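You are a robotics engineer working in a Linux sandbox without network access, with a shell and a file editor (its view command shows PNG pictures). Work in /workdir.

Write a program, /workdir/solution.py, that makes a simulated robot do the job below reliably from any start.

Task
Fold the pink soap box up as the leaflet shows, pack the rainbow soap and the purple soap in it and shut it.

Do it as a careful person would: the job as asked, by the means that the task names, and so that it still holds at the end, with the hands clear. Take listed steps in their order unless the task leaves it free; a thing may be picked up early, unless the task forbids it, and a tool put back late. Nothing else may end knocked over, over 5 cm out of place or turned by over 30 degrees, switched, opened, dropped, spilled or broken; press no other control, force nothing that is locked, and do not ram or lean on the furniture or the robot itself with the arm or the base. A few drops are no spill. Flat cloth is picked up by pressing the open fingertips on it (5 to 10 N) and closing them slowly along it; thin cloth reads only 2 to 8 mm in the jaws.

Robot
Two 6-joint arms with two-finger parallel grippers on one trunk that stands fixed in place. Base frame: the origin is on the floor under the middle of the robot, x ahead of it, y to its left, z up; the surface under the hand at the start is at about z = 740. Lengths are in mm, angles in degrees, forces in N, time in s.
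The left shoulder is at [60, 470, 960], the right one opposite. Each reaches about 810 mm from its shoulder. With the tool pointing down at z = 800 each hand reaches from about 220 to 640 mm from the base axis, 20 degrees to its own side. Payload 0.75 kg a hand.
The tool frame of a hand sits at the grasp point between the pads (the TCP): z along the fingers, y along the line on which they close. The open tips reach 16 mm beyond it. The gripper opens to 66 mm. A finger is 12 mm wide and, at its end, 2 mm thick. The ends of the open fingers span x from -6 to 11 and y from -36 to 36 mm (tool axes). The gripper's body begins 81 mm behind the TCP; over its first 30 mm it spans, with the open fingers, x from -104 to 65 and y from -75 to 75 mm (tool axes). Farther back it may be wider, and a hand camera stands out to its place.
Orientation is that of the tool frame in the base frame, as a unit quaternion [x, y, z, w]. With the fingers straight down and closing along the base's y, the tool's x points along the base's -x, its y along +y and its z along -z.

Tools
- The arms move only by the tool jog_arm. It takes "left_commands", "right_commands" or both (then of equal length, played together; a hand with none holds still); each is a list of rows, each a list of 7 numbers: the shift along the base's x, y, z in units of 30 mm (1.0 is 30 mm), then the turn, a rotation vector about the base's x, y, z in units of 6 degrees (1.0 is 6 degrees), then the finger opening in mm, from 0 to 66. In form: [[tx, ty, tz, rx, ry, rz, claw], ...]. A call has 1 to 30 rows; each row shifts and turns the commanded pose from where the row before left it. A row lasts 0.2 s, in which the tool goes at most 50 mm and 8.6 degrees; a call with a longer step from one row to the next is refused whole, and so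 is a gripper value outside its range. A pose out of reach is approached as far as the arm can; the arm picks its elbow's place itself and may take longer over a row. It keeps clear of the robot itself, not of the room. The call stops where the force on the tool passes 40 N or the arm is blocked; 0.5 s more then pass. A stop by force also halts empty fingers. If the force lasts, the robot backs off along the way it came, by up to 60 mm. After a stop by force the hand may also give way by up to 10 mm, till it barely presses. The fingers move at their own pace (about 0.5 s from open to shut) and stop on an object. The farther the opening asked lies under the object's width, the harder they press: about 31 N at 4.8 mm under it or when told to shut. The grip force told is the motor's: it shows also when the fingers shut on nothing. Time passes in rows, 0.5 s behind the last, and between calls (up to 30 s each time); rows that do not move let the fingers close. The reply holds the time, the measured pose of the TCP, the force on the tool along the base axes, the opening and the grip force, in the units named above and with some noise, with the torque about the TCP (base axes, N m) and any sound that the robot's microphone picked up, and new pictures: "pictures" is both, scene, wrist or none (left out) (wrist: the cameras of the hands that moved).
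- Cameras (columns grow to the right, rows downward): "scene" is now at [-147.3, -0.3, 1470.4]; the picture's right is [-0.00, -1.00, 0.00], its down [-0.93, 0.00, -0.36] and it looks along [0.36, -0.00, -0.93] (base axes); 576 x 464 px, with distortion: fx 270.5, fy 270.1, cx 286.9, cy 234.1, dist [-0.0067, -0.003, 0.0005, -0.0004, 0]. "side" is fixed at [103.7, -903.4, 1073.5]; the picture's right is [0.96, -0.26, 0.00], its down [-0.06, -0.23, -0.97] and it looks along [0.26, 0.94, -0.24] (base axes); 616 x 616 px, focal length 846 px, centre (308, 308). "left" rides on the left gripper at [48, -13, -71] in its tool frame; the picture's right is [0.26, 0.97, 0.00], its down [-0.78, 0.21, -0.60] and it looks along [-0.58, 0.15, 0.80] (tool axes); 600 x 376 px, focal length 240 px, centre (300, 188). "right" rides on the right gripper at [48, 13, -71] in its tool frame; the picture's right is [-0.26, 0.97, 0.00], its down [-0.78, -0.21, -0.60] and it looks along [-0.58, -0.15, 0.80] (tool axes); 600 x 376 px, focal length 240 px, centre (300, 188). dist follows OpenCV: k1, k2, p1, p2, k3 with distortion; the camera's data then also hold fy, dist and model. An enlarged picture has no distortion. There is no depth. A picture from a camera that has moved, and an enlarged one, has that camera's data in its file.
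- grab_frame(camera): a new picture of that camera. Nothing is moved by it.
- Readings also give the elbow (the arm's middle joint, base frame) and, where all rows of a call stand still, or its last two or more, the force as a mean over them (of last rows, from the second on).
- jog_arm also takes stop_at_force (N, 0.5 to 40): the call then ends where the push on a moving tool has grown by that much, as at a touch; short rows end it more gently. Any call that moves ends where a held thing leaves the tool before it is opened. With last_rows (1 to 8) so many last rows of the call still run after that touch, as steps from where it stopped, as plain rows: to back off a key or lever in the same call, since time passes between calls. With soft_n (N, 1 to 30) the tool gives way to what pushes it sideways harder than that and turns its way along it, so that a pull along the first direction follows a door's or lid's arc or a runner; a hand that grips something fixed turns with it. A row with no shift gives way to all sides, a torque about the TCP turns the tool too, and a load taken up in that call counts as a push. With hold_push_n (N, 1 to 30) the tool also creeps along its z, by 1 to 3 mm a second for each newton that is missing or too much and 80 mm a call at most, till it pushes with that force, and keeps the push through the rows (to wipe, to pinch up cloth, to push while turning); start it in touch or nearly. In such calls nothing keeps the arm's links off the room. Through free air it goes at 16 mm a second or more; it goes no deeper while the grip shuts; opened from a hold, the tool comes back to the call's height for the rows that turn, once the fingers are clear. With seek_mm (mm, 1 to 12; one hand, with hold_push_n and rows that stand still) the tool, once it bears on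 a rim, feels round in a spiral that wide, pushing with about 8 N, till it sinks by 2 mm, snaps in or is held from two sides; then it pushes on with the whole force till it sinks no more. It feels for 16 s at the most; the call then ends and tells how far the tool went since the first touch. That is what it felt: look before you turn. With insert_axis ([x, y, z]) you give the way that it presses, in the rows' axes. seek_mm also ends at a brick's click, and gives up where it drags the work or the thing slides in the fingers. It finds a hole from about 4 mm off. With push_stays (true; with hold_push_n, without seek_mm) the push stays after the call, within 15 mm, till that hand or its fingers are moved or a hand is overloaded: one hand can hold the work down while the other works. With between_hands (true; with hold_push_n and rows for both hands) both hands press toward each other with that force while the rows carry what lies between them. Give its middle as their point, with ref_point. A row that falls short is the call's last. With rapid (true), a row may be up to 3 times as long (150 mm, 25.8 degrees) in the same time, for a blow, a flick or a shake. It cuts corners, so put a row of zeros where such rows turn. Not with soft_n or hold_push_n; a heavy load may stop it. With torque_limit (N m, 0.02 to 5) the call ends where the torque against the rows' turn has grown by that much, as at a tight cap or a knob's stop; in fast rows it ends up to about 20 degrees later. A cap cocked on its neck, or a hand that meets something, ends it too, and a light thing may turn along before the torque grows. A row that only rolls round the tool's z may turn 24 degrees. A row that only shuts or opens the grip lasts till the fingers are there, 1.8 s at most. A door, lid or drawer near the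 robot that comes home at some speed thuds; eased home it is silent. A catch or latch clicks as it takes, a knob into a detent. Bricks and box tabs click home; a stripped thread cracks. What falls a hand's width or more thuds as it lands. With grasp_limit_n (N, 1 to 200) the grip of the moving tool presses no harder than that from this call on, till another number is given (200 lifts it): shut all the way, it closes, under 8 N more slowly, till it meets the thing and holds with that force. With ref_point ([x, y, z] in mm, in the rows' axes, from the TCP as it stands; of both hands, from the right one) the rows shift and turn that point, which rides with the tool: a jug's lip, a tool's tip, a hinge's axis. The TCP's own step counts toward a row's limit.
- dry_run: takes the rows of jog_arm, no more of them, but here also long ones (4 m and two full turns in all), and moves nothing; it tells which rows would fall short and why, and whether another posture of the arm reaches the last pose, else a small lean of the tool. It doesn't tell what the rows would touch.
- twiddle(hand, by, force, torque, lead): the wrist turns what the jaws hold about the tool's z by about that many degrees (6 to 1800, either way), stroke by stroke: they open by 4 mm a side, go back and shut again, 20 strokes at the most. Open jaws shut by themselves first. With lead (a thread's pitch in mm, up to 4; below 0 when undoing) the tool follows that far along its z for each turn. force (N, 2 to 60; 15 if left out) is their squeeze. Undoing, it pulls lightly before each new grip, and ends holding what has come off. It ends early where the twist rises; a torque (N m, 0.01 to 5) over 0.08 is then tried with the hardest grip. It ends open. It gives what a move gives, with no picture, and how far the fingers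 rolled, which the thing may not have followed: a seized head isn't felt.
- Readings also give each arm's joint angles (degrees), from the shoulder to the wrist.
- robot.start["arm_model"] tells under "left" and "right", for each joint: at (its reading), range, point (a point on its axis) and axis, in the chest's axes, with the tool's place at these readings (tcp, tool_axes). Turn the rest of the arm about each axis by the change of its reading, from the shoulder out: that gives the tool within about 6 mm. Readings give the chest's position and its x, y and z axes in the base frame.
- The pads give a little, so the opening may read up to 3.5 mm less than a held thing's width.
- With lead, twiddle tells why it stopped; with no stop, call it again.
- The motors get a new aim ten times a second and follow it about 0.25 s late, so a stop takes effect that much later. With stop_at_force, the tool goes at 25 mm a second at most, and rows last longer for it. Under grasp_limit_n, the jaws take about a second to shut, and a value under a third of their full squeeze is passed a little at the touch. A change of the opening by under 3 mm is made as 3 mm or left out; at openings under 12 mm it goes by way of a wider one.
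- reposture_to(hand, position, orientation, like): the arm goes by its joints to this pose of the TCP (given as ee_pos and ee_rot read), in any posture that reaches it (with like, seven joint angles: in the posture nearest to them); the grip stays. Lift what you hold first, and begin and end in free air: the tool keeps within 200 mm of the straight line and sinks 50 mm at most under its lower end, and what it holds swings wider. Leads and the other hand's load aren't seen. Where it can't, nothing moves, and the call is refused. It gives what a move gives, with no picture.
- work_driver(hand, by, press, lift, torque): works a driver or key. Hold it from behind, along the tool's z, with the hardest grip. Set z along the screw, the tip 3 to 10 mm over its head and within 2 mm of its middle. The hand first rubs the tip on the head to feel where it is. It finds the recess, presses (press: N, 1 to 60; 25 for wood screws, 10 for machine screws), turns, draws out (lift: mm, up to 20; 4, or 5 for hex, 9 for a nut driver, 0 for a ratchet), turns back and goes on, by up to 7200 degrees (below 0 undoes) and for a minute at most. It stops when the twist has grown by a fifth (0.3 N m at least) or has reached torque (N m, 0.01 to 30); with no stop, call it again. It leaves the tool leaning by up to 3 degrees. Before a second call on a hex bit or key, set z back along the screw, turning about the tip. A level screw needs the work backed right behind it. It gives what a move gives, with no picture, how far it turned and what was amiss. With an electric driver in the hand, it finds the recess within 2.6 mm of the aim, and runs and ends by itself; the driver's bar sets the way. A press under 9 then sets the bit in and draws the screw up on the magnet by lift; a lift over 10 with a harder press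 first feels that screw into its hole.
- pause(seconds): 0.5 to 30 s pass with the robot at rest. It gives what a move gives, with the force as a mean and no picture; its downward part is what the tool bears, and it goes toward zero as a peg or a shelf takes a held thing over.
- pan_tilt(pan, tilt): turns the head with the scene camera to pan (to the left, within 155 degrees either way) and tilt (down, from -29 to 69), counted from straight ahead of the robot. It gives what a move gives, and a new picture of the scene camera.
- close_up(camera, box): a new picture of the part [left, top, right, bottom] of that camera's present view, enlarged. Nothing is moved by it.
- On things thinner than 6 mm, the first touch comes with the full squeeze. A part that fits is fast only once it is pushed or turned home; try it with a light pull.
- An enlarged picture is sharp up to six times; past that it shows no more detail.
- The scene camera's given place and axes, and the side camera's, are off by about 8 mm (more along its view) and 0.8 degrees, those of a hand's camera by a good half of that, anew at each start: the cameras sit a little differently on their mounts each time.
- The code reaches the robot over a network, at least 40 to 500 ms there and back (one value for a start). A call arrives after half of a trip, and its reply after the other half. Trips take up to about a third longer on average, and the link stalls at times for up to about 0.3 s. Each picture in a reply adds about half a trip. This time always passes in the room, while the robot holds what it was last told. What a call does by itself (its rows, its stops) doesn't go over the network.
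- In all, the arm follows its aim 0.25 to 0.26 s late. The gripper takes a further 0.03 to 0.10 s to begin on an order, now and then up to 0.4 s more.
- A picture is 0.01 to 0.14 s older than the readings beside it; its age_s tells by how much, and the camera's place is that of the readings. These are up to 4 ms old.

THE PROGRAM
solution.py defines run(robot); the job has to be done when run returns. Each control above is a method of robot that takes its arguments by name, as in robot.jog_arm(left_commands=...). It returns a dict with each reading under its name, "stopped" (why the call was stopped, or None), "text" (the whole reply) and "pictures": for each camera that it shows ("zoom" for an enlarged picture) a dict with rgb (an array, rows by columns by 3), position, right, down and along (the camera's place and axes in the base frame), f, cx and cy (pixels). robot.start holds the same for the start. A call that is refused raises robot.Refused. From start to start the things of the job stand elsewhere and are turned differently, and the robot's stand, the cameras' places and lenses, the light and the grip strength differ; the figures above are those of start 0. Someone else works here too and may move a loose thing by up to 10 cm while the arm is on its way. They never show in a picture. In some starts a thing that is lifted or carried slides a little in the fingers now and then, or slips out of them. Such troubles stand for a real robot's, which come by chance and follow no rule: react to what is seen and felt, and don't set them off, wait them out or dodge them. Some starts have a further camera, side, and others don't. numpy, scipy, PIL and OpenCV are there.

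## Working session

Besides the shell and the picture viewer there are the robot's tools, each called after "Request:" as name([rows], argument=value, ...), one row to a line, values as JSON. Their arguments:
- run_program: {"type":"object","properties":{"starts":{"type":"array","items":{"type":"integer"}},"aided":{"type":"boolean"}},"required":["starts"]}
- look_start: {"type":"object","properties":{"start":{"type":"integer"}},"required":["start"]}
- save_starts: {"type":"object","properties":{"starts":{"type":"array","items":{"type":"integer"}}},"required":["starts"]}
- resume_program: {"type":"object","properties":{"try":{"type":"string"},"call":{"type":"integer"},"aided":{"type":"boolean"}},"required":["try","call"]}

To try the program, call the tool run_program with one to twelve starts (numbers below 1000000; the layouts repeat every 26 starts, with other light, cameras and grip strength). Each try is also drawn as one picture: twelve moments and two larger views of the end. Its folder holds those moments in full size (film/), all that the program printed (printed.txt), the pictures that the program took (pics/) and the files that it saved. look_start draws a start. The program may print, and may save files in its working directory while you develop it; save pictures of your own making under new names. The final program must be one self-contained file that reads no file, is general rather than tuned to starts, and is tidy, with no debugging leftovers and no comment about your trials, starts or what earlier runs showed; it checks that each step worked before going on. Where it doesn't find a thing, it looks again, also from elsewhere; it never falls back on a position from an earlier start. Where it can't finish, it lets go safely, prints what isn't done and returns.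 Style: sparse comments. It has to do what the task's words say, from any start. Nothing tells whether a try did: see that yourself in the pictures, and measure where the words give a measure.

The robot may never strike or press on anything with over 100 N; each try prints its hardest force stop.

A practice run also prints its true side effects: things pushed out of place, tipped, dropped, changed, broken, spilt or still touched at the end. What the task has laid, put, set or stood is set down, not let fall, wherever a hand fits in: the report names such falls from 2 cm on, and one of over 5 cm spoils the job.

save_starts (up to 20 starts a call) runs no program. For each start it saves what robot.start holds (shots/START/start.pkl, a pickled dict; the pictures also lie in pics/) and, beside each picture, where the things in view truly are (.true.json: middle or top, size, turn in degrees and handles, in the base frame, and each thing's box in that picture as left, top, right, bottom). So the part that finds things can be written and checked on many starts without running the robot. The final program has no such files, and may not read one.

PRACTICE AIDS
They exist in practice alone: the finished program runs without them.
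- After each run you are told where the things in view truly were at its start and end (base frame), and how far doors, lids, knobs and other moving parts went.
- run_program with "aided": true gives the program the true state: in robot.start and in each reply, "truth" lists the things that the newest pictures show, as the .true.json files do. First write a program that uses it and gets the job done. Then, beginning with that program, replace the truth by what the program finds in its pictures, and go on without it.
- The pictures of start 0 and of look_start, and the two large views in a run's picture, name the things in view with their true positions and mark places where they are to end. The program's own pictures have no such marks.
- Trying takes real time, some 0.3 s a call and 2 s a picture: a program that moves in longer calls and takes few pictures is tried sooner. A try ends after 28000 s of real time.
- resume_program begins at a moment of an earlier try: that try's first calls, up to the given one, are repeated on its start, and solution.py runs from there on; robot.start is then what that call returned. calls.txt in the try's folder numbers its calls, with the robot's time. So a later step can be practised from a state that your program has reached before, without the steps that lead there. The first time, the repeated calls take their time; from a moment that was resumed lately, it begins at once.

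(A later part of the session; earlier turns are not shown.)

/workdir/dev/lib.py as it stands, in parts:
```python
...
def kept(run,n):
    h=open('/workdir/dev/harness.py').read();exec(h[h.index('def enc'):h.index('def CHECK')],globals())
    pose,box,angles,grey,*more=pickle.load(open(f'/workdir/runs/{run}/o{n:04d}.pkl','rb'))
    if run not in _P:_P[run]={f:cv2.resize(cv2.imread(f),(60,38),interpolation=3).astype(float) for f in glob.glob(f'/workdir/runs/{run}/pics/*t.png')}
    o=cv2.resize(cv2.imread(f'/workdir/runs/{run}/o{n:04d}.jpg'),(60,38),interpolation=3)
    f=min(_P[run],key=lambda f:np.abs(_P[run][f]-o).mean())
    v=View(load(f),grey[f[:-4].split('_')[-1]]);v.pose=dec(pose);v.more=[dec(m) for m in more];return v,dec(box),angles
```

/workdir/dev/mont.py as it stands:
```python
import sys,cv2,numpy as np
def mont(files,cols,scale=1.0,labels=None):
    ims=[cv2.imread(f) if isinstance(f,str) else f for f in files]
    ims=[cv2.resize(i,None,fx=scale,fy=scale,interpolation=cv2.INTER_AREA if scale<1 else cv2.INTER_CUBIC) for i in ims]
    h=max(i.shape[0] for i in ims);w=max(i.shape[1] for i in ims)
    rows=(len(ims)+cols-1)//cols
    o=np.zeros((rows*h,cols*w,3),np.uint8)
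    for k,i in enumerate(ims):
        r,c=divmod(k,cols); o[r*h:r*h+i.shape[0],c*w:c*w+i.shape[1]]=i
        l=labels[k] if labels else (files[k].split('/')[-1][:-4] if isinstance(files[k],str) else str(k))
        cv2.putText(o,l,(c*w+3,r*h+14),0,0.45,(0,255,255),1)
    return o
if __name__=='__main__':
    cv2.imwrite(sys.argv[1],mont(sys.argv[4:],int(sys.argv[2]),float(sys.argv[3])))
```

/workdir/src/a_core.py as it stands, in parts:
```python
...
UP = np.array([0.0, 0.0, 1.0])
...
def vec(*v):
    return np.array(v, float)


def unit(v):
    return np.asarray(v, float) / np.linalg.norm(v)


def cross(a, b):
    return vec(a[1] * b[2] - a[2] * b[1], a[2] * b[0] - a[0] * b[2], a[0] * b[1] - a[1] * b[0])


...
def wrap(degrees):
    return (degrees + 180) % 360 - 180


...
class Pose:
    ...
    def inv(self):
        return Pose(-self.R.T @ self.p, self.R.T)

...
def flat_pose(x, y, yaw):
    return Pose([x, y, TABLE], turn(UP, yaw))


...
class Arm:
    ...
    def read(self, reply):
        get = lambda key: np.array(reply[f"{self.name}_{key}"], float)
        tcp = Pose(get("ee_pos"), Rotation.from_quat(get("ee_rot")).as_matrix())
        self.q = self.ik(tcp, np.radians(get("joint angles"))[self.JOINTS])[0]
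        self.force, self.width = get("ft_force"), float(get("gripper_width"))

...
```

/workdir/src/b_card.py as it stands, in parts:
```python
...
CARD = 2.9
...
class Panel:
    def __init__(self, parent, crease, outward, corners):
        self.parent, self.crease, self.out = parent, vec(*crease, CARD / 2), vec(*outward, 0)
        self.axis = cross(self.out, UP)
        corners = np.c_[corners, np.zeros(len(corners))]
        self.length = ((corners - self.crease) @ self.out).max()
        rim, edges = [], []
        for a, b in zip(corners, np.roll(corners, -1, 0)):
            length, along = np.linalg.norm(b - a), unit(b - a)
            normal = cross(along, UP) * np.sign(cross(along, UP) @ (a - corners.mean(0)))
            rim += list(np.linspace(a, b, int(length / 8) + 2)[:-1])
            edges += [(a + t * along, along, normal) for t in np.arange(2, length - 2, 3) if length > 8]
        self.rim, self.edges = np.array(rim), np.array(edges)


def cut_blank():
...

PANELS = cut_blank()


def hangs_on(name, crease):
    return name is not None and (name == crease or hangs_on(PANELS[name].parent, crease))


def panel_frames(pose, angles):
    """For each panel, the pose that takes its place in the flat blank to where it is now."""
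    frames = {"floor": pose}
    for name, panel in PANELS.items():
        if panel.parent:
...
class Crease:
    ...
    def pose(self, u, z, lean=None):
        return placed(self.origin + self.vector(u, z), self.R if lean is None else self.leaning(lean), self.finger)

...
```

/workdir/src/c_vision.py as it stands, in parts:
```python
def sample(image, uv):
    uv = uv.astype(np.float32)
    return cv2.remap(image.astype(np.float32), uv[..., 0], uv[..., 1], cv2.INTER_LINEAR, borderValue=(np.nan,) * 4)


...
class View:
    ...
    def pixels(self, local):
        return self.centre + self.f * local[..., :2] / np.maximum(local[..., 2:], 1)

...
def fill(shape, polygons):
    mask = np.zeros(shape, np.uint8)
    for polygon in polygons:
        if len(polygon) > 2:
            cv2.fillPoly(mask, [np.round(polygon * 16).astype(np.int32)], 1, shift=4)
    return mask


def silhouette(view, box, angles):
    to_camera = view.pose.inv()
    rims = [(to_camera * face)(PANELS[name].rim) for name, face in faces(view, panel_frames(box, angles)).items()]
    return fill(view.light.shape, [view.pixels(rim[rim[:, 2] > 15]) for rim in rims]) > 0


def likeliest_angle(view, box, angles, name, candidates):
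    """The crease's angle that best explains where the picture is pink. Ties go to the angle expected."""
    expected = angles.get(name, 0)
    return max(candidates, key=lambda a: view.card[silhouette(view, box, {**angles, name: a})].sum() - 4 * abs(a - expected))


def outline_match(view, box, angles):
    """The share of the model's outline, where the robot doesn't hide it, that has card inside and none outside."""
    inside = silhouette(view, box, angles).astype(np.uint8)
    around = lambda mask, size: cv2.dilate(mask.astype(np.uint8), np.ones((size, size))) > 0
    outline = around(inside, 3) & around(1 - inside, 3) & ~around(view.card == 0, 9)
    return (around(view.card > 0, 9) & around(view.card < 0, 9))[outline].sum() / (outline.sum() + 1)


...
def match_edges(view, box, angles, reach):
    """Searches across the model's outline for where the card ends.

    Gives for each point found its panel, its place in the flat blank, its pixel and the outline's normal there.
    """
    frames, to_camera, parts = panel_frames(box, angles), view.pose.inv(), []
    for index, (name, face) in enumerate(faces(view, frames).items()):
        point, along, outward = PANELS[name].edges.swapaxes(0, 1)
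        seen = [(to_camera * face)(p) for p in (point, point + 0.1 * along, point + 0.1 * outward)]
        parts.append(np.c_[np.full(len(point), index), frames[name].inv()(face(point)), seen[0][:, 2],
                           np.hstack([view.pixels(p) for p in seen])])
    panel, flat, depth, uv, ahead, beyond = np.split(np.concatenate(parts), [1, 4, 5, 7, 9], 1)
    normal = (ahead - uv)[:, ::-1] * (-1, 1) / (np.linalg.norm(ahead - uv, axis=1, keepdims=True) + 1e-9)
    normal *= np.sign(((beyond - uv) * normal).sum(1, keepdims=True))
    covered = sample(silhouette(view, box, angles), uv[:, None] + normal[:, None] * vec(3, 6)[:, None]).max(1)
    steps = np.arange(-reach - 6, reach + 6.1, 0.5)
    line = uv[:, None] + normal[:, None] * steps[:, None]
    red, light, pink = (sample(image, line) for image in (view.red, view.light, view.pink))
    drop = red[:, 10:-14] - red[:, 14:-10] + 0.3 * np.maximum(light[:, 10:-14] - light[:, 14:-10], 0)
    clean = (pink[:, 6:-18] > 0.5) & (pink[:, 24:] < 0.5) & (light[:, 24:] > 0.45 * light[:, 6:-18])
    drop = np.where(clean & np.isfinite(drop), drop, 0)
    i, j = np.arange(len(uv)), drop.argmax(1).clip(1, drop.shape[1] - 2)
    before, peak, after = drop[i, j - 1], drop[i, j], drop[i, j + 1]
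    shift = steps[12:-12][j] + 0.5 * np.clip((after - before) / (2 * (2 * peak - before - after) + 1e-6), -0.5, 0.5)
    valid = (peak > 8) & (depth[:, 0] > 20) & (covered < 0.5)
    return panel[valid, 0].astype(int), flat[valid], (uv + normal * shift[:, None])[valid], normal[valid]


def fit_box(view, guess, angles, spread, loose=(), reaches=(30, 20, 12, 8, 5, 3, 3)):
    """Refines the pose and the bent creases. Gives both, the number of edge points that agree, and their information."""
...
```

```bash
cd /workdir; cat src/d_calib.py src/e_plan.py; cat dev/harness.py dev/lib.py dev/build.py dev/strict.py dev/full.py dev/show.sh dev/last.sh
```

```text
def viewpoint(arm, point, R):
    """A pose from which the hand's camera sees the point clear of the fingers, or None."""
    p = point - R @ (vec(45, 0, -87) + 230 * unit((-0.35, 0, 1)))
    p = np.clip(p, (270, -np.inf, TABLE + 90), (450, np.inf, np.inf)) + np.outer(np.arange(0, 250, 10), (0, arm.sign, 0))
    q = arm.postures(p, np.tile(R, (len(p), 1, 1)))[0]
    usable = (q[:, 2] > 28) & (q[:, 2] < 150) & (q[:, 4] > 18) & (q[:, 4] < 120) & (np.abs(q[:, 5]) < 160)
    return Pose(p[usable.argmax()], R) if usable.any() else None


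def calibrate(rig, blank):
    """Fits joint zeros and camera mounts of both arms to pictures of the blank. Gives the blank's pose."""
    shots, fingers = [], []
    table = [(x, y, TABLE) for x in range(260, 540, 10) for y in range(-100, 450, 10)]
    for arm in rig.arms:
        s, views, arm.cal = arm.sign, [], Arm.CAL_MEAN.copy()
        for heading, lean, roll in ((50, 5, 0), (90, 35, 0), (90, 40, 80), (100, 20, 30), (10, 30, 0),
                                    (10, 35, -70), (50, 40, -80), (60, 10, 50)):
            pose = viewpoint(arm, blank((0, 20, 0)), aim(-s * heading, lean, -s * roll))
            if pose is None:
                continue
            rig.travel(arm, pose, claw=66)
            if rig.grey.get(arm.name) is None:
                rig.grey[arm.name] = rig.grab(arm).grey_at(table)
            view = rig.grab(arm)
            views.append(view)
            found, _, count, information = fit_box(view, blank, {}, vec(20, 20, 10, 4, 4, 5),
                                                   reaches=(45, 30, 20, 12, 8, 5, 3, 3))
            LOG("shot", arm.name, count, found.p - blank.p, view.grey_at(table))  #DEV
            if count > 90:
                spread = np.linalg.inv(information + 1e-4 * np.eye(6)) * 0.4 ** 2
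                spread += np.diag(np.r_[[0.7] * 3, np.radians([0.15] * 3)] ** 2)
                shots.append((arm, arm.q, arm.side, arm.mount(view), view.pose.inv() * found,
                              np.linalg.cholesky(np.linalg.inv(spread)).T))
        if sum(shot[0] is arm for shot in shots) < 3:
            raise Failed(f"the {arm.name} camera doesn't see the blank well")
        ground = np.percentile([view.light for view in views], 80, axis=0)
        fingers.append((view, arm.mount(view), finger_corners(view, ground, arm.mount(view))))
        rig.park(arm)
    corners = TIP + [[x, y, 0] for y in (-33, 33) for x in (5, -5)]

    def unpack(x):
        cals = [Arm.CAL_MEAN + Arm.CAL_SD * part for part in np.split(x[3:], 2)]
        return flat_pose(blank.p[0] + x[0], blank.p[1] + x[1], blank.yaw + x[2] / 3), dict(zip(rig.arms, cals))

    def errors(x):
        pose, cals = unpack(x)
        parts = [weight @ pose.to(arm.camera(mount, q, side, cals[arm]) * seen)
                 for arm, q, side, mount, seen, weight in shots]
        for cal, (view, mount, seen) in zip(cals.values(), fingers):
            camera = mount.step(np.r_[cal[14:17], np.radians(cal[17:])])
            parts.append((view.pixels(camera.inv()(corners)) - seen).ravel() / 0.5)
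        return np.concatenate(parts + [x[3:]])

    fit = least_squares(errors, np.zeros(3 + 2 * len(Arm.CAL_SD)), loss="soft_l1", f_scale=2.5)
    pose, cals = unpack(fit.x)
    for arm in rig.arms:
        arm.cal = cals[arm]
    LOG("calib", len(shots), fit.cost, pose.p, pose.yaw, [a.cal for a in rig.arms], fit.fun[6 * len(shots):][:16])  #DEV
    return pose


NO_FORCE = np.zeros(3)
HOLD_FORCE = -26 * UP
HOLDS = [aim(*angles) for angles in product(range(0, 360, 30), (12, 22, 29, 36), (180, 90, -90, 0))]
DRAG_FORCE = -10 * UP
DRAG_SPOTS = (-104, -62), (104, -62), (-92, 140), (92, 140)


def excess(value, good, worst):
    return np.maximum((value - good) / (worst - good), 0) ** 2


def holding(spot, R):
    return Pose(vec(*spot, CARD + 5 * abs(R[2, 0])), R)


class Part:
    """A piece of work. Each way of doing it is a list of (pose, opening, force) in the box's frame."""

    def __init__(self, ways, spots=(), by_helper=False):
        self.ways, self.spots, self.by_helper = ways, list(spots), by_helper


class Stage:
    """Parts that are done with the box in one place, the helper holding it down at one of their spots."""

    def __init__(self, name, parts, result, perform, workers=("left", "right")):
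        self.name, self.parts, self.result, self.perform, self.workers = name, parts, result, perform, workers
        self.crowding = self.costs = None


class Drag:
    """Closed hands press on the flat blank and draw it along. It takes two to turn it."""

    def __init__(self, arms, spots, lean):
        self.arms, self.spots, self.turns = arms, spots, len(arms) > 1
        self.axes = [aim(-80, 8, -90) if arm.name == "left" else aim(62, lean, 90) for arm in arms]
        self.label = spots, lean  #DEV

    def poses(self, box, height=0):
        return [Pose(box((*spot, CARD + height)), R) for spot, R in zip(self.spots, self.axes)]


class Grip:
    """One hand has a side wall by its faces."""

    def __init__(self, arm, name, angle, flip, lean):
        panel = PANELS[name]
        pose = Pose(panel.crease + (panel.length - 15) * panel.out, np.c_[flip * panel.axis, flip * UP, -panel.out])
        self.arm, self.turns = arm, True
        self.pose = panel_frames(ORIGIN, {name: angle})[name] * pose * Pose((0, 0, 0), turn((0, 1, 0), lean))
        self.label = arm.name, name, flip, lean  #DEV


class Planner:
    """Finds where on the table a stage is easy for both arms, and how to slide the box there.

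    Boxes are rows of x, y, yaw. Each term of a cost is 1 at its limit.
    """

    AXES = np.arange(260, 501, 20), np.arange(-100, 381, 20), np.arange(-180, 180, 10)
    REGRIP, PER_MM = 0.12, 0.0003

    def __init__(self, rig):
        self.rig = rig
        self.grid = np.array(list(product(*self.AXES)), float)

    @staticmethod
    def world(boxes, points):
        return np.c_[boxes[:, :2], np.full(len(boxes), TABLE)][:, None] + points @ yawed(-boxes[:, 2])

    def effort(self, arm, p, R, opening, force, limit):
        q, moment = arm.postures(p, R)
        out = p - arm.points[1]
        radius = np.hypot(out[:, 0], out[:, 1])
        moment += (radius * force[..., 2] - out[:, 2] * (force * out)[:, :2].sum(1) / radius) / 1000
        pushes = np.abs(force[..., :2]).max(initial=0) > 5
        terms = np.array([excess(q[:, 1], 52, 67), excess(q[:, 2], 60, 24), excess(np.abs(q[:, 3]), 100, 150),
                          excess(q[:, 4], 40, 15), excess(q[:, 4], 108, 120), excess(np.abs(q[:, 5]), 135, 163),
                          excess(moment, 9.5, 13), excess(radius, *((390, 310) if pushes else (330, 230))),
                          excess(self.rig.room.overhang(p), -20, 0) * (p[:, 2] < TABLE + 10)])
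        cost = np.where(terms.max(0) <= limit, terms.sum(0), np.inf)
        alive = np.isfinite(cost)
        gap = self.rig.room.clearance(p[alive, None] + hand_points(opening, 999) @ R[alive].swapaxes(1, 2)).min(1)
        cost[alive] += np.where(excess(gap, 25, 7) <= limit, excess(gap, 25, 7), np.inf)
        return cost, q[:, 5]

    def hardest(self, arm, boxes, keys, limit):
        """The cost of the worst pose of a way, whose roll must not pass the wrist's stop."""
        cost, roll = np.zeros(len(boxes)), np.full(len(boxes), np.nan)
        for pose, opening, force in keys:
            alive = np.isfinite(cost)
            R = yawed(boxes[alive, 2])
            own, now = self.effort(arm, self.world(boxes[alive], pose.p[None])[:, 0], R @ pose.R, round(opening), R @ force, limit)
            cost[alive] = np.where(np.abs(now - roll[alive]) > 150, np.inf, np.maximum(cost[alive], own))
            roll[alive] = now
        return cost

    def room_for(self, boxes, angles, limit):
        gap = self.rig.room.clearance(self.world(boxes, card_points(angles)[::3])).min(1)
        overhang = self.rig.room.overhang(self.world(boxes, PANELS["floor"].rim[::4])).max(1)
        terms = np.array([excess(gap, 35, 8), excess(overhang, -10, 40)])
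        return np.where(terms.max(0) <= limit, terms.sum(0), np.inf) / 2

    @staticmethod
    def crowding(part, states):
        """How near the holding hand comes to the working one and to raised card, by way, hold and spot."""
        if not part.spots:
            return np.zeros((len(part.ways), len(HOLDS), 1))
        card = np.concatenate([card_points(angles) for angles in states])
        hands = np.array([[holding(spot, R)(hand_points(0, 16)) for spot in part.spots] for R in HOLDS])
        gap = lambda points, most: cKDTree(points).query(hands, distance_upper_bound=most)[0].min(-1).clip(0, most)
        swept = [np.concatenate([pose(hand_points(round(opening))) for pose, opening, _ in keys]) for keys in part.ways.values()]
        cost = np.array([excess(gap(points, 25), 25, 11) for points in swept]) + excess(gap(card[card[:, 2] > 8], 14), 14, 4)
        return np.where(cost <= 1, cost / 2 + np.linalg.norm(np.subtract(part.spots, part.spots[0]), axis=1) / 600, np.inf)

    def assess(self, stage, boxes, angles, limit=1.0):
        """The stage's cost for each box; for the first box also the worker, and the way and the hold of each part."""
        states = angles, {**angles, **stage.result}
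        if stage.crowding is None:
            stage.crowding = [self.crowding(part, states) for part in stage.parts]
        base = np.max([self.room_for(boxes, state, limit) for state in states], 0)
        best, choice = np.full(len(boxes), np.inf), None
        spots = {part.spots[0] for part in stage.parts if part.spots}
        holds = [h for h in range(len(HOLDS)) if all(np.isfinite(c[:, h]).any() for c in stage.crowding)] if spots else [0]
        wrist = lambda pose: pose((0, 0, -215))
        for worker in (arm for arm in self.rig.arms if arm.name in stage.workers):
            helper, cells, tables = self.rig.other(worker), np.flatnonzero(np.isfinite(base)), []
            for part in stage.parts:
                tables.append(np.array([self.hardest(helper if part.by_helper else worker, boxes[cells], keys, limit)
                                        for keys in part.ways.values()]))
                alive = np.isfinite(tables[-1]).any(0)
                cells, tables = cells[alive], [table[:, alive] for table in tables]
            outward = worker.sign * yawed(boxes[cells, 2])[:, 1]
            for h in holds if len(cells) else []:
                held = [(holding(spot, HOLDS[h]), 0, HOLD_FORCE) for spot in spots]
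                total, ways = base[cells] + 0.6 * self.hardest(helper, boxes[cells], held, limit), []
                for part, table, crowding in zip(stage.parts, tables, stage.crowding):
                    table = table + crowding[:, h].min(1, keepdims=True)
                    if part.spots:
                        apart = [np.array([wrist(key[0]) - wrist(held[0][0]) for key in keys]) @ outward.T
                                 for keys in part.ways.values()]
                        table = table + excess(np.array([way.min(0) for way in apart]), 130, 60)
                    total, k = total + table.min(0) / len(stage.parts) ** 0.5, table[:, 0].argmin()
                    ways.append((list(part.ways)[k], part.spots and holding(part.spots[crowding[k, h].argmin()], HOLDS[h])))
                if cells[0] == 0 and total[0] < best[0]:
                    choice = worker, ways
                best[cells] = np.minimum(best[cells], total)
        return best, choice

    def handles(self, angles):
        walls = [name for name in ("left side", "right side") if angles.get(name, 0) > 60]
        if walls:
            return [Grip(arm, name, angles[name], flip, lean)
                    for arm, name, flip, lean in product(self.rig.arms, walls, (1, -1), (-25, 0, 25))]
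        return ([Drag(self.rig.arms, spots, lean) for spots in permutations(DRAG_SPOTS, 2) for lean in (20, 32)]
                + [Drag([arm], [spot], 20) for arm in self.rig.arms for spot in ((0, 0), (0, 130))])

    def handling(self, handle, boxes, limit):
        if isinstance(handle, Grip):
            return self.hardest(handle.arm, boxes, [(handle.pose, 26, NO_FORCE), (handle.pose.shifted(0, 0, 45), 26, NO_FORCE)], limit)
        tips = self.world(boxes, np.array([(*spot, CARD) for spot in handle.spots]))
        cost = excess(tips[:, 0, 1] - tips[:, -1, 1], 130, 70) * handle.turns
        cost[cost > limit] = np.inf
        for k, (arm, R) in enumerate(zip(handle.arms, handle.axes)):
            alive = np.isfinite(cost)
            cost[alive] += self.effort(arm, tips[alive, k], np.tile(R, (alive.sum(), 1, 1)), 0, DRAG_FORCE, limit)[0]
        return cost

    @staticmethod
    def apart(a, b):
        d = a - b
        return np.sqrt(d[..., 0] ** 2 + d[..., 1] ** 2 + (2 * wrap(d[..., 2])) ** 2)

    def ways_from(self, here, angles):
        """Shortest paths through a layer of the grid for each handle; the last layer is the box let go."""
        handles, count = self.handles(angles), len(self.grid)
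        room = self.room_for(self.grid, angles, 1.0)
        free, ids = np.flatnonzero(np.isfinite(room)), np.arange(count).reshape(*map(len, self.AXES))
        steps = np.concatenate([np.c_[ids.ravel(), np.roll(ids, shift, (0, 1, 2)).ravel()]
                                for shift in product((-1, 0, 1), repeat=3) if any(shift)])
        lengths = self.apart(self.grid[steps[:, 0]], self.grid[steps[:, 1]])
        steps, lengths = steps[lengths < 40], lengths[lengths < 40]
        first, straight = self.apart(self.grid, here), self.grid[steps[:, 0], 2] == self.grid[steps[:, 1], 2]
        ahead = np.abs(wrap(self.grid[:, 2] - here[2])) <= 5
        let_go, source, edges = len(handles) * count, (len(handles) + 1) * count, []
        for k, handle in enumerate(handles):
            cost = np.full(count, np.inf)
            cost[free] = room[free] + self.handling(handle, self.grid[free], 1.0)
            cells = np.flatnonzero(np.isfinite(cost))
            weight = self.PER_MM * lengths * (1 + 2 * cost[steps].sum(1))
            usable = np.isfinite(weight) & (straight | handle.turns)
            near = cells[(first[cells] < 45) & (ahead[cells] | handle.turns)]
            grip = self.REGRIP + self.handling(handle, here[None], 1.3)[0] / 4 + 3 * self.PER_MM * first[near]
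            edges += [np.c_[steps[usable] + k * count, weight[usable]],
                      np.c_[cells + let_go, cells + k * count, self.REGRIP + cost[cells] / 4],
                      np.c_[cells + k * count, cells + let_go, 1e-6 + cost[cells] / 8],
                      np.c_[np.full(len(near), source), near + k * count, grip][np.isfinite(grip)]]
        start, end, weight = np.concatenate(edges).T
        graph = sparse.csr_matrix((weight, (start.astype(int), end.astype(int))), (source + 1,) * 2)
        distance, previous = dijkstra(graph, indices=source, return_predecessors=True)

        def first_leg(cell):
            nodes = [let_go + cell]
            while previous[nodes[-1]] != source:
                nodes.append(previous[nodes[-1]])
            nodes = np.array(nodes[::-1])
            path = np.r_[[here], self.grid[nodes[:np.argmax(nodes >= let_go)] % count]]
            path[:, 2] = here[2] + np.r_[0, np.cumsum(wrap(np.diff(path[:, 2])))]
            for _ in range(2):
                path[1:-1] = (path[:-2] + 2 * path[1:-1] + path[2:]) / 4
            return handles[nodes[0] // count], [flat_pose(*row) for row in path]

        return distance[let_go:source], first_leg

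    def plan(self, stages, box, angles, patience):
        """The stage to do next, with either how to do it here or the next slide of the box."""
        here = vec(*box.p[:2], box.yaw)
        cost, choice, stage = min(((cost[0], choice, stage) for stage in stages
                                   for cost, choice in [self.assess(stage, here[None], angles, 1.3)]), key=lambda x: x[0])
        if cost > patience + self.REGRIP:
            distance, first_leg = self.ways_from(here, angles)
            for other in stages:
                if other.costs is None:
                    other.costs = self.assess(other, self.grid, angles)[0]
            there = min(stages, key=lambda other: (other.costs + distance).min())
            cell = np.argmin(there.costs + distance)
            LOG("plan", there.name, "here", cost, "there", self.grid[cell], there.costs[cell], distance[cell], "best", there.costs.min())  #DEV
            if there.costs[cell] + distance[cell] + patience < cost:
                return there, None, first_leg(cell)
        if choice is None:
            raise Failed(f"there is no place within reach for the {stage.name}")
        LOG("do", stage.name, here, cost, choice[0].name, [(w, h and (*h.p[:2], heading_of(h.R[:, 2]), np.degrees(np.arccos(-h.R[2, 2])), round(h.R[2, 0], 1))) for w, h in choice[1]])  #DEV
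        return stage, choice, None


import pickle, base64, traceback, time
np.set_printoptions(precision=1, suppress=True, linewidth=200)
VERBOSE, STRICT, SEEN, CAMS, PX = True, False, {}, {}, None
class Proxy:
    def __init__(s, robot, n):
        s._r, s.n, s.start, s.Refused, s.truth, s.t, s.aided = robot, n, robot.start, robot.Refused, {}, 0, 'truth' in robot.start
        s.note(robot.start)
    def note(s, r):
        t = r.get('truth'); t = t['things'] if isinstance(t, dict) else t
        s.t = r.get('t', s.t)
        if t and r.get('pictures'): s.truth = {x['name'].replace('pink soap box ', ''): x for x in t}
    def __getattr__(s, name):
        def call(**k):
            s.n += 1
            r = getattr(s._r, name)(**k); s.note(r); s.last = r
            if name == 'jog_arm':
                L = [l[:200] for l in r['text'].split('\n') if not l.startswith(('left','right','t:','chest','head'))]
                if any(w in l for l in L for w in ('short', 'itself', 'reach', 'clear', 'heard')): LOG('TEXT', L[:3])
            return r
        return call
def fmt(a):
    if isinstance(a, (float, np.floating)): return f'{a:.2f}' if 0 < abs(a) < 1 else f'{a:.1f}' if abs(a) < 100 else f'{a:.0f}'
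    if isinstance(a, (list, tuple)): return '[' + ' '.join(map(fmt, a)) + ']'
    if isinstance(a, dict): return '{' + ' '.join(f'{k}:{fmt(v)}' for k, v in a.items()) + '}'
    return str(a)
def LOG(*a):
    with open('log.txt', 'a') as f: f.write(f'#{PX.n} ' + ' '.join(map(fmt, a)) + '\n')
def MORE(*a):
    with open('log.txt', 'rb+') as f: f.seek(-1, 2); f.write((' | ' + ' '.join(map(fmt, a)) + '\n').encode())
def short(n): return ''.join(w[0] for w in n.split()).upper() if n not in ('lid',) else 'LID'
def TRUTH(tag='', cam=None, box=None):
    if not PX.aided or (cam and not VERBOSE): return
    if cam: PX.grab_frame(camera=cam)
    T = PX.truth; b = T.get('pink soap box')
    new = {n: x['now'] for n, x in T.items() if abs(x.get('now', 0) - SEEN.get(n, 0)) > 0.9}
    SEEN.update(new); out = [{short(n): v for n, v in new.items()}] if new else []
    if b:
        now = vec(*b['centre'][:2], b['yaw'], b['tilt'])
        if box: out += ['err', vec(*(box.p[:2] - now[:2]), wrap(box.yaw - now[2]))]
        if np.abs(now - SEEN.get(0, 0)).max() > 1.5: out += ['at', now]; SEEN[0] = now
    (LOG if tag else MORE)(tag, *out)
def SOAPLOG(name, pose):
    t = PX.truth.get(name)
    if PX.aided and t and pose: MORE('err', pose.p - vec(*t['centre'][:2], t['centre'][2] + 12), (pose.yaw - t['yaw'] + 45) % 90 - 45)
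def KEEP(view, box, angles):
    im = np.ascontiguousarray(view.rgb[..., ::-1]); to = view.pose.inv()
    for name, face in faces(view, panel_frames(box, angles)).items():
        rim = (to * face)(PANELS[name].rim); rim = rim[rim[:, 2] > 15]
        if len(rim) > 2: cv2.polylines(im, [np.round(view.pixels(rim) * 16).astype(np.int32)], True, (0, 255, 0), 1, cv2.LINE_AA, 4)
    cv2.imwrite(f'o{PX.n:04d}.jpg', im)
    pickle.dump((enc(view.pose), enc(box), angles, JOB.rig.grey), open(f'o{PX.n:04d}.pkl', 'wb'))
class Quit(Exception): pass
def GIVE_UP():
    if STRICT: raise Quit
def ZOOM(cam, P, half):
    c = CAMS[cam]; v = View(c); u = v.project(np.array(P, float)); r = v.f * half / v.pose.inv()(P)[2]
    H, W = c['rgb'].shape[:2]; a = H / W; u = np.clip(u, [r, r * a], [W - r, H - r * a])
    return PX.close_up(camera=cam, box=[float(u[0] - r), float(u[1] - r * a), float(u[0] + r), float(u[1] + r * a)])
def enc(o):
    if isinstance(o, Pose): return ('Pose', o.p, o.R)
    if isinstance(o, Room): return ('Room', {k: v.astype(np.float16) for k, v in o.__dict__.items()})
    if isinstance(o, dict): return {k: enc(v) for k, v in o.items()}
    if isinstance(o, list): return [enc(v) for v in o]
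    if type(o) is tuple: return ('Tuple', [enc(v) for v in o])
    return o
def dec(o):
    if isinstance(o, tuple) and o[0] == 'Pose': return Pose(o[1], o[2])
    if isinstance(o, tuple) and o[0] == 'Tuple': return tuple(dec(v) for v in o[1])
    if isinstance(o, tuple) and o[0] == 'Room':
        r = Room.__new__(Room); r.__dict__.update({k: v.astype(float) for k, v in o[1].items()}); return r
    if isinstance(o, dict): return {k: dec(v) for k, v in o.items()}
    if isinstance(o, list): return [dec(v) for v in o]
    return o
def CHECK(name, job):
    import zlib
    rig = job.rig
    cams = {k: {**v, 'rgb': v['rgb'].shape} for k, v in CAMS.items()}
    state = (PX.n, [enc(a.__dict__) for a in rig.arms], enc({k: v for k, v in job.__dict__.items() if k not in ('rig', 'robot', 'planner')}), cams, enc(rig.room), rig.grey, SEEN)
    open(f'ck_{name}.pkl', 'wb').write(zlib.compress(pickle.dumps(state)))
    LOG('==', name, 't', PX.t, 'real', round(time.time() - T0))
def run(robot):
    global PX, JOB, T0
    import zlib
    T0 = time.time()
    if RESUME:
        n, arms, state, cams, room, grey, seen = pickle.loads(zlib.decompress(base64.b64decode(RESUME)))
        PX = Proxy(robot, n); rig = Rig.__new__(Rig); rig.robot, rig.room, rig.grey = PX, dec(room), grey; SEEN.update(seen)
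        rig.left, rig.right = rig.arms = [Arm.__new__(Arm), Arm.__new__(Arm)]
        for a, d in zip(rig.arms, arms): a.__dict__.update(dec(d))
        CAMS.update({k: {**v, 'rgb': np.zeros(v['rgb'], np.uint8)} for k, v in cams.items()})
        job = Job.__new__(Job); job.robot, job.rig, job.planner = PX, rig, Planner(rig); job.__dict__.update(dec(state))
    else:
        PX = Proxy(robot, 0); job = Job(PX); CAMS.update({k: v for k, v in robot.start['pictures'].items() if k in ('side', 'scene')})
    JOB = job
    try:
        experiment(job)
    except Quit:
        print('QUIT', job.done)
    except Exception:
        LOG(traceback.format_exc()[-900:]); print('EXC', job.done)
    LOG('end t', PX.t, 'real', round(time.time() - T0))
def ang(n, cam='left'):
    if cam: PX.grab_frame(camera=cam)
    return PX.truth.get(n, {}).get('now', -99)
import glob,pickle,json,time,sys
exec(''.join(open(f).read() for f in sorted(glob.glob('/workdir/src/*.py'))))
np.set_printoptions(precision=1,suppress=True,linewidth=200)
def fmt(a):
    if isinstance(a,(float,np.floating)):return f'{a:.2f}' if abs(a)<1 else f'{a:.1f}'
    if isinstance(a,(list,tuple)):return '['+' '.join(map(fmt,a))+']'
    if isinstance(a,dict):return '{'+' '.join(f'{k}:{fmt(v)}' for k,v in a.items())+'}'
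    return str(a)
QUIET=False
def LOG(*a):
    if not QUIET:print(' '.join(map(fmt,a)))
def TRUTH(*a):pass
def load(f):
    d=json.load(open(f[:-4]+'.json'));d['rgb']=cv2.imread(f)[...,::-1].copy();return d
def truth(s):
    T={}
    for f in glob.glob(f'/workdir/shots/{s}/pics/*.true.json'):
        d=json.load(open(f))
        for x in (d['things'] if isinstance(d,dict) else d): T[x['name']]=x
    return T
class FakeRobot:
    def __init__(s,n=9):s.start=pickle.load(open(f'/workdir/shots/{n}/start.pkl','rb'))
def balanced(pic):
    return View(pic,View(pic).grey_at([(x, y, TABLE) for x in range(260, 560, 10) for y in range(-300, 560, 10)]))
def restore(f):
    import zlib
    h=open('/workdir/dev/harness.py').read();exec(h[h.index('def enc'):h.index('def CHECK')],globals())
    n,arms,state,cams,room,grey,seen=pickle.loads(zlib.decompress(open(f,'rb').read()))
    job=Job(FakeRobot());job.rig.room,job.rig.grey=dec(room),grey;job.__dict__.update(dec(state))
    for a,d in zip(job.rig.arms,arms):a.__dict__.update(dec(d))
    return job
_P={}
def kept(run,n):
    h=open('/workdir/dev/harness.py').read();exec(h[h.index('def enc'):h.index('def CHECK')],globals())
    pose,box,angles,grey,*more=pickle.load(open(f'/workdir/runs/{run}/o{n:04d}.pkl','rb'))
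    if run not in _P:_P[run]={f:cv2.resize(cv2.imread(f),(60,38),interpolation=3).astype(float) for f in glob.glob(f'/workdir/runs/{run}/pics/*t.png')}
    o=cv2.resize(cv2.imread(f'/workdir/runs/{run}/o{n:04d}.jpg'),(60,38),interpolation=3)
    f=min(_P[run],key=lambda f:np.abs(_P[run][f]-o).mean())
    v=View(load(f),grey[f[:-4].split('_')[-1]]);v.pose=dec(pose);v.more=[dec(m) for m in more];return v,dec(box),angles
import sys,glob,base64,pickle,os,zlib
src=''.join(open(f).read() for f in sorted(glob.glob('/workdir/src/*.py')))
ck=open(sys.argv[2],'rb').read() if len(sys.argv)>2 else b''
open('/workdir/solution.py','w').write(src+open('/workdir/dev/harness.py').read()+open(sys.argv[1]).read()+f'\nRESUME={base64.b64encode(ck)!r}\n')
compile(open('/workdir/solution.py').read(),'s','exec')
if ck: print('resume call',pickle.loads(zlib.decompress(ck))[0])
STRICT=True
def experiment(job):
    job.work()
def experiment(job):
    job.work()
n=$(ls -d /workdir/runs/* | tail -1 | sed 's/.*runs\///;s/_.*//')
for d in /workdir/runs/${n}_*; do echo "=== $(basename $d)"; grep -v "shot\|find_box\|^#[0-9]* soap [rp]\|calib\| plan " $d/log.txt | tail -n ${1:-200} | cut -c1-${2:-200}; done
d=$(ls -d /workdir/runs/* | tail -1); echo $d; cat $d/log.txt
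```

```bash
cd /workdir; ls runs | tail -8; ls runs/063_start10/ | head -80 | tr '\n' ' '; python3 dev/mont.py dev/m.png 3 1 runs/063_start10/o0189.jpg runs/063_start25/o0204.jpg runs/063_start9/o0182.jpg runs/063_start10/o0127.jpg runs/063_start9/o0068.jpg runs/063_start9/o0121.jpg
```

```text
060_start8
061_start9
062_start10
062_start25
062_start9
063_start10
063_start25
063_start9
calls.txt ck_left_side.pkl ck_ready.pkl ck_right_side.pkl film film.png log.txt o0042.jpg o0042.pkl o0045.jpg o0045.pkl o0065.jpg o0065.pkl o0070.jpg o0070.pkl o0081.jpg o0081.pkl o0092.jpg o0092.pkl o0096.jpg o0096.pkl o0100.jpg o0100.pkl o0103.jpg o0103.pkl o0122.jpg o0122.pkl o0127.jpg o0127.pkl o0135.jpg o0135.pkl o0147.jpg o0147.pkl o0151.jpg o0151.pkl o0154.jpg o0154.pkl o0157.jpg o0157.pkl o0189.jpg o0189.pkl pics printed.txt solution.py 
```

View /workdir/dev/m.png

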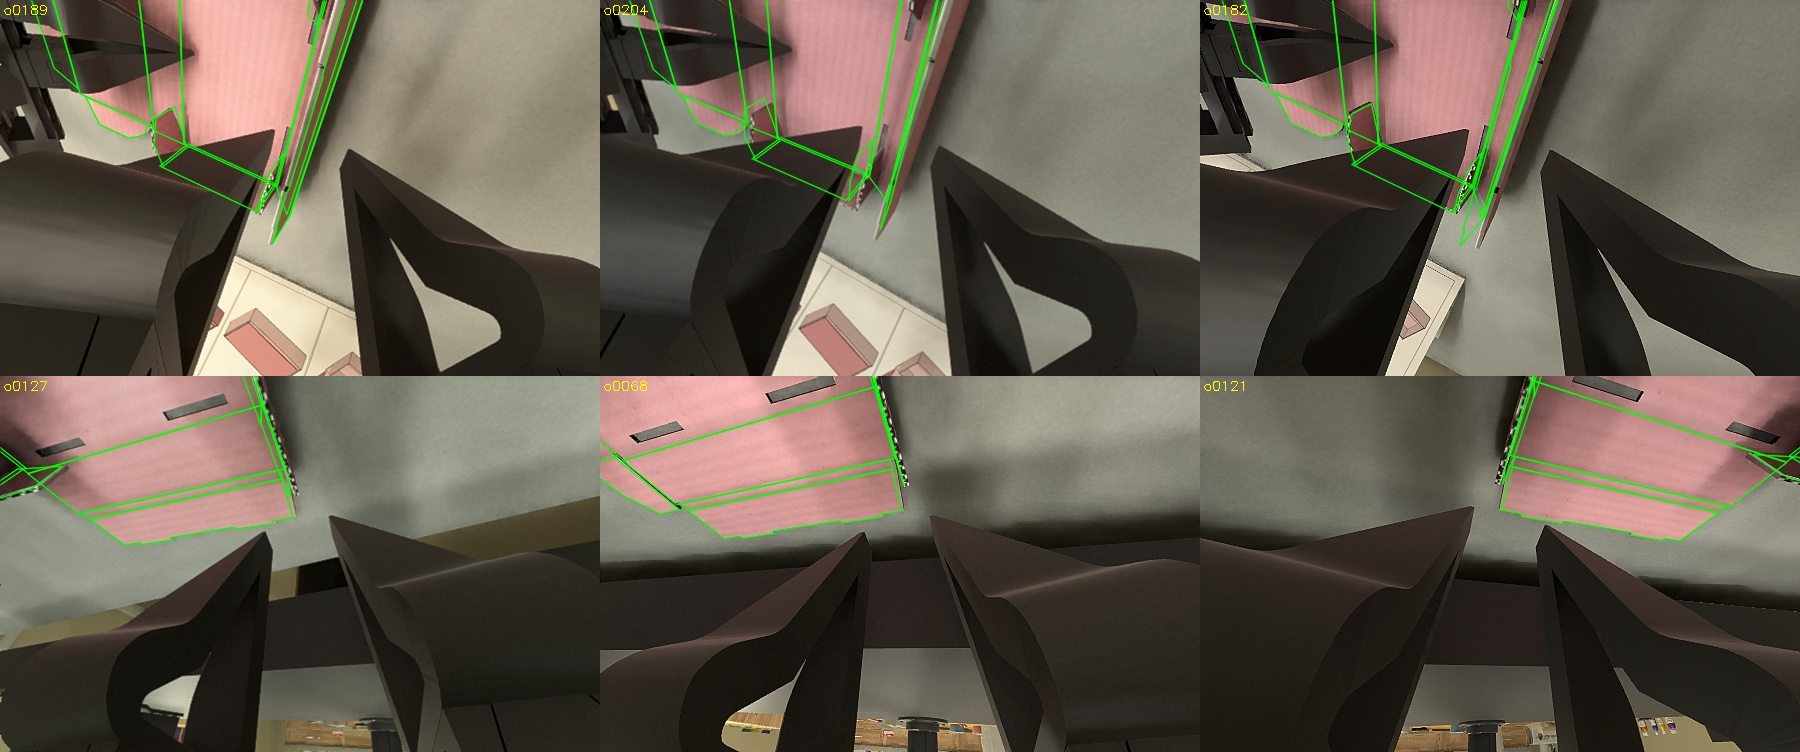

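```bash
cd /workdir; python3 - <<'E'
import re
p='src/b_card.py'; s=open(p).read()
s=s.replace('''        rim, edges = [], []
        for a, b in zip(corners, np.roll(corners, -1, 0)):
            length, along = np.linalg.norm(b - a), unit(b - a)
            normal = cross(along, UP) * np.sign(cross(along, UP) @ (a - corners.mean(0)))
            rim += list(np.linspace(a, b, int(length / 8) + 2)[:-1])
            edges += [(a + t * along, along, normal) for t in np.arange(2, length - 2, 3) if length > 8]
        self.rim, self.edges = np.array(rim), np.array(edges)
''','''        rim, edges, self.surfaces = [], [], []
        for a, b in zip(corners, np.roll(corners, -1, 0)):
            length, along = np.linalg.norm(b - a), unit(b - a)
            normal = cross(along, UP) * np.sign(cross(along, UP) @ (a - corners.mean(0)))
            line = np.linspace(a, b, int(length / 8) + 2)
            rim += list(line[:-1])
            edges += [(a + t * along, along, normal) for t in np.arange(2, length - 2, 3) if length > 8]
            self.surfaces.append((np.r_[line, line[::-1] + CARD * UP], normal))
        self.rim, self.edges = np.array(rim), np.array(edges)
        self.surfaces += [(self.rim, -UP), (self.rim + CARD * UP, UP)]
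''')
s=s.replace('''PANELS = cut_blank()

''','''PANELS = cut_blank()


@lru_cache
def surfaces(name):
    """A panel's surfaces as outline, normal, and whether they are pink. Cut edges aren't."""
    joined = [panel for other, panel in PANELS.items() if panel.parent and name in (other, panel.parent)]
    return [(outline, normal, normal[2] != 0 or any(np.abs((outline - p.crease) @ p.out).max() < 1 for p in joined))
            for outline, normal in PANELS[name].surfaces]

''')
open(p,'w').write(s)
p='src/c_vision.py'; s=open(p).read()
a=s.index('def silhouette'); b=s.index('def likeliest_angle')
s=s[:a]+'''def silhouette(view, box, angles):
    """Where the picture would show a pink face of the card."""
    nearest, pink = np.zeros(view.light.shape), np.zeros(view.light.shape, bool)
    for name, frame in panel_frames(view.pose.inv() * box, angles).items():
        for outline, normal, is_pink in surfaces(name):
            outline, normal = frame(outline), frame.R @ normal
            if normal @ outline[0] < -1e-3:
                found = cv2.findNonZero(fill(pink.shape, [view.pixels(outline[outline[:, 2] > 15])]))
                if found is not None:
                    u, v = found.reshape(-1, 2).T
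                    nearness = ((found.reshape(-1, 2) - view.centre) @ normal[:2] / view.f + normal[2]) / (normal @ outline[0])
                    front = nearness > nearest[v, u]
                    nearest[v[front], u[front]], pink[v[front], u[front]] = nearness[front], is_pink
    return pink


'''+s[b:]
s=s.replace('''    covered = sample(silhouette(view, box, angles), uv[:, None] + normal[:, None] * vec(3, 6)[:, None]).max(1)
''','''    model = sample(silhouette(view, box, angles), uv[:, None] + normal[:, None] * vec(-4, -1.5, 2, 6)[:, None])
''').replace("(covered < 0.5)","(np.abs(model - (1, 1, 0, 0)).max(1) < 0.5)")
open(p,'w').write(s)
E
cat > dev/t3.py <<'E'
exec(open('/workdir/dev/lib.py').read())
import re,os
def truths(run):
    out={}
    for l in open(f'/workdir/runs/{run}/log.txt'):
        m=re.match(r'#(\d+) locate .*err \[([^\]]*)\]',l)
        if m: out[int(m[1])]=np.array(m[2].split(),float),l
    return out
for run in sys.argv[1:]:
    for n,(err,l) in truths(run).items():
        v,box,ang=kept(run,n)
        true=flat_pose(*(box.p[:2]-err[:2]),box.yaw-err[2])
        t=time.time();res=[]
        for spread,reaches in ((vec(5,5,1.5,.4,.4,1.5),(10,7,5,3,3)),(vec(15,15,1.5,.4,.4,5),(30,20,12,8,5,3,3))):
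            b,f,c,_=fit_box(v,true,ang,spread,(),reaches)
            res+=[c,round(outline_match(v,b,f),2),vec(*(b.p-true.p),wrap(b.yaw-true.yaw))]
        print(run[4:],n,l.split()[2][0],l.split()[3],err,'|',*res,round(time.time()-t,1))
E
python3 dev/t3.py 063_start10 063_start25 063_start9
```

```text
start10 42 l 130 [-2.2  3.  -0.2] | 131 0.86 [-2.2  3.  -1.1 -0.2] 131 0.86 [-2.2  3.  -1.1 -0.2] 0.2
start10 45 l 95 [-2.6  3.9 -0.2] | 96 0.99 [-2.4  3.6 -0.  -0.2] 95 0.99 [-2.6  3.9  0.2 -0.2] 0.2
start10 65 l 102 [ 0.8  0.6 -0.3] | 97 0.98 [ 0.8  0.5 -0.6 -0.3] 97 0.98 [ 0.8  0.6 -0.6 -0.3] 0.2
start10 70 l 114 [-3.   2.3 -0.5] | 115 0.64 [-3.   2.3 -0.5 -0.5] 112 0.64 [-3.   2.3 -0.5 -0.5] 0.3
start10 81 l 118 [-5.   2.2  0.3] | 98 0.95 [-1.8  3.3  0.6 -0.5] 98 0.94 [-1.8  3.3  0.6 -0.5] 0.3
start10 92 l 128 [-1.6  2.5  0. ] | 128 0.78 [-1.6  2.4  0.1  0. ] 127 0.79 [-1.6  2.4  0.   0. ] 0.2
start10 96 l 132 [-1.5  3.  -0.5] | 130 0.76 [-1.5  2.8 -1.1 -0.5] 130 0.76 [-1.4  2.9 -1.1 -0.5] 0.2
start10 100 r 140 [-1.3 -0.6 -0.2] | 137 0.81 [-1.4 -0.6 -0.9 -0.2] 137 0.81 [-1.4 -0.6 -0.9 -0.2] 0.2
start10 103 r 101 [-1.1 -0.3 -0.2] | 105 0.79 [-1.9 -0.  -1.5 -0.3] 104 0.79 [-1.8 -0.1 -1.5 -0.3] 0.2
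start10 122 r 70 [-0.9 -0.9  0. ] | 79 0.81 [-1.5 -0.7 -0.3 -0. ] 76 0.81 [-1.5 -0.7 -0.3 -0. ] 0.2
start10 127 r 88 [-1.3  5.7  0.8] | 83 1.0 [-1.3  0.9 -0.7 -0. ] 87 0.52 [-1.7  5.9 -2.2  0.7] 0.2
start10 135 r 105 [1.  0.9 0.2] | 105 0.86 [ 1.   1.3 -0.7  0.1] 105 0.86 [ 1.   1.4 -0.7  0.1] 0.2
start10 147 r 106 [-0.7  2.3  1. ] | 117 0.79 [-2.1 -1.6 -1.8 -0.5] 117 0.79 [-2.  -1.6 -1.8 -0.5] 0.2
start10 151 r 109 [ 0.3  6.6 -1.7] | 112 0.73 [-0.8  4.2  0.8 -0.1] 111 0.73 [-0.8  4.2  0.8 -0.1] 0.2
start10 154 l 53 [-1.5  4.3 -0.6] | 52 0.59 [-1.4  4.3 -0.1 -0.5] 53 0.59 [-1.6  4.3 -0.  -0.6] 0.2
start10 157 l 75 [-1.8  4.2 -0.7] | 75 0.73 [-1.8  4.2  0.  -0.7] 75 0.73 [-1.8  4.2 -0.  -0.7] 0.2
start10 189 l 159 [ 2.2 -1.5 -0.4] | 170 0.83 [ 1.6 -1.1 -0.9 -0.3] 171 0.83 [ 1.6 -1.1 -0.9 -0.3] 0.2
start25 40 l 94 [ 1.2 -1.8 -0.1] | 99 0.79 [ 1.2 -1.8 -1.1 -0.1] 97 0.79 [ 1.2 -1.8 -1.1 -0.1] 0.2
start25 50 l 103 [0.3 0.  0.1] | 103 0.97 [0.3 0.  0.1 0.1] 103 0.97 [0.3 0.  0.1 0.1] 0.2
start25 60 r 88 [ 0.3 -3.2  0.3] | 87 0.71 [ 0.3 -3.2 -0.2  0.3] 87 0.73 [ 0.3 -3.2 -0.2  0.3] 0.2
start25 63 r 87 [ 0.8 -2.9  0.3] | 88 0.74 [ 0.7 -2.8 -0.2  0.3] 87 0.74 [ 0.8 -2.9 -0.3  0.3] 0.2
start25 88 r 60 [ 0.6 -3.2  1. ] | 59 0.65 [ 0.5 -3.  -0.3  1. ] 59 0.66 [ 0.7 -3.2 -0.7  1. ] 0.2
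start25 90 r 75 [ 0.1 -2.3  0.8] | 77 0.96 [ 0.1 -2.1 -1.7  0.7] 76 0.95 [ 0.1 -2.2 -1.8  0.8] 0.2
start25 98 r 108 [ 2.  -0.5  0.3] | 105 0.57 [ 1.9 -0.5  0.8  0.3] 106 0.57 [ 2.  -0.5  0.8  0.3] 0.2
start25 109 r 94 [ 0.8 -3.7  0.6] | 91 0.79 [ 1.  -3.6 -0.4  0.6] 92 0.79 [ 1.  -3.7 -0.5  0.6] 0.2
start25 113 r 90 [ 0.4 -3.8  0.1] | 93 0.78 [ 0.5 -3.5 -3.6  0.1] 92 0.78 [ 0.5 -3.6 -3.5  0.1] 0.2
start25 116 l 81 [ 2.6 -0.4 -0.3] | 81 0.77 [ 2.7 -0.4 -0.4 -0.3] 82 0.77 [ 2.8 -0.4 -0.4 -0.3] 0.2
start25 119 l 79 [ 2.9 -0.5 -0.3] | 80 0.79 [ 3.  -0.5 -0.6 -0.3] 80 0.79 [ 3.1 -0.5 -0.6 -0.3] 0.2
start25 138 l 61 [ 2.  -1.5  0.4] | 61 1.0 [ 1.9 -1.5  0.3  0.4] 60 1.0 [ 2.  -1.5  0.2  0.4] 0.2
start25 143 l 76 [2.4 0.3 0.3] | 75 0.99 [ 2.1  0.2 -0.6  0.4] 75 0.99 [ 2.1  0.1 -0.6  0.5] 0.2
start25 151 l 94 [ 0.7 -4.2 -1. ] | 93 0.88 [-0.2 -1.2 -0.7  0. ] 94 0.88 [-0.1 -1.2 -0.8  0. ] 0.2
start25 163 l 167 [ 1.4 -4.3 -1.7] | 155 0.91 [ 0.5 -0.1  0.1 -0.2] 155 0.91 [ 0.5 -0.1  0.1 -0.2] 0.2
start25 167 l 164 [ 3.7 -0.4 -1.3] | 155 0.93 [-0.4 -1.3 -0.7  0.2] 155 0.93 [-0.4 -1.3 -0.7  0.2] 0.2
start25 169 l 53 [ 2.4  0.1 -0.4] | 53 0.6 [ 2.4  0.1  0.5 -0.4] 53 0.6 [ 2.4  0.1  0.5 -0.4] 0.2
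start25 172 l 52 [ 2.   0.6 -0.3] | 52 0.63 [ 1.8  0.6  0.4 -0.3] 52 0.64 [ 1.9  0.6  0.4 -0.3] 0.2
start25 204 l 55 [  1.7 -14.8   2.7] | 188 0.76 [ 3.2 -1.  -1.  -0. ] 188 0.77 [ 3.3 -1.1 -1.1 -0. ] 0.2
start9 41 r 125 [-0.5 -6.8 -1.1] | 124 0.77 [-0.5 -6.8 -0.4 -1.1] 124 0.77 [-0.6 -6.8 -0.5 -1.1] 0.2
start9 44 r 100 [ 0.5 -7.  -1. ] | 100 0.73 [ 0.4 -7.  -0.8 -1. ] 100 0.73 [ 0.5 -7.  -0.7 -1. ] 0.3
start9 63 r 75 [ 1.8 -5.1 -0.6] | 75 0.78 [ 1.5 -4.8 -0.2 -0.6] 75 0.77 [ 1.9 -5.1  0.1 -0.6] 0.2
start9 68 r 90 [ 0.9 -1.  -0.1] | 82 0.76 [ 1.9 -3.7  0.9 -0.3] 82 0.76 [ 1.9 -3.7  0.9 -0.3] 0.2
start9 76 r 107 [ 6.  -7.8 -0.6] | 108 0.85 [ 5.9 -7.7 -1.3 -0.6] 107 0.86 [ 6.  -7.8 -1.3 -0.6] 0.2
start9 87 r 150 [ 5.7 -8.  -0.3] | 152 0.94 [ 5.4 -8.  -0.7 -0.3] 152 0.94 [ 5.4 -8.1 -0.6 -0.3] 0.2
start9 91 r 143 [ 4.  -8.8 -0.7] | 143 0.88 [ 3.9 -8.6 -2.1 -0.8] 143 0.88 [ 3.9 -8.6 -2.1 -0.8] 0.2
start9 94 l 124 [ 4.6 -3.5 -1. ] | 123 0.86 [ 4.6 -3.5 -1.7 -1. ] 123 0.86 [ 4.6 -3.5 -1.6 -1. ] 0.2
start9 97 l 126 [ 4.3 -3.7 -1. ] | 126 0.9 [ 4.2 -3.7 -1.8 -1. ] 126 0.89 [ 4.3 -3.7 -1.8 -1. ] 0.2
start9 115 l 97 [ 4.1 -5.  -1. ] | 92 0.71 [ 4.2 -5.  -1.4 -1. ] 91 0.72 [ 4.1 -5.  -1.3 -1. ] 0.2
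start9 121 l 81 [  1.  -10.   -1.9] | 78 0.86 [ 1.6 -6.9  0.4 -1.3] 79 0.65 [  0.9 -10.1  -0.4  -1.8] 0.2
start9 129 l 98 [ 3.9 -5.1 -0.8] | 96 0.81 [ 3.8 -5.1 -1.2 -0.8] 96 0.81 [ 3.8 -5.2 -1.2 -0.8] 0.2
start9 139 r 138 [ 3.7 -8.6 -0.2] | 139 0.7 [ 3.9 -8.6 -1.3 -0.2] 141 0.71 [ 4.1 -8.6 -1.5 -0.2] 0.2
start9 143 r 142 [ 5.  -8.4 -0.5] | 150 0.77 [ 5.  -8.5 -1.7 -0.5] 148 0.77 [ 5.  -8.6 -1.7 -0.5] 0.2
start9 146 l 79 [ 4.9 -2.4 -1.2] | 77 0.56 [ 4.7 -2.5 -1.3 -1.1] 78 0.56 [ 4.7 -2.5 -1.3 -1.1] 0.2
start9 149 l 76 [ 5.3 -1.8 -1.3] | 77 0.54 [ 5.1 -1.9 -1.2 -1.2] 77 0.54 [ 5.2 -1.9 -1.4 -1.3] 0.2
start9 182 l 100 [10.1 -7.4 -1.5] | 151 0.79 [ 4.9 -2.9 -1.  -0.8] 96 0.55 [ 7.7 -5.9 -2.7 -1.1] 0.2
```

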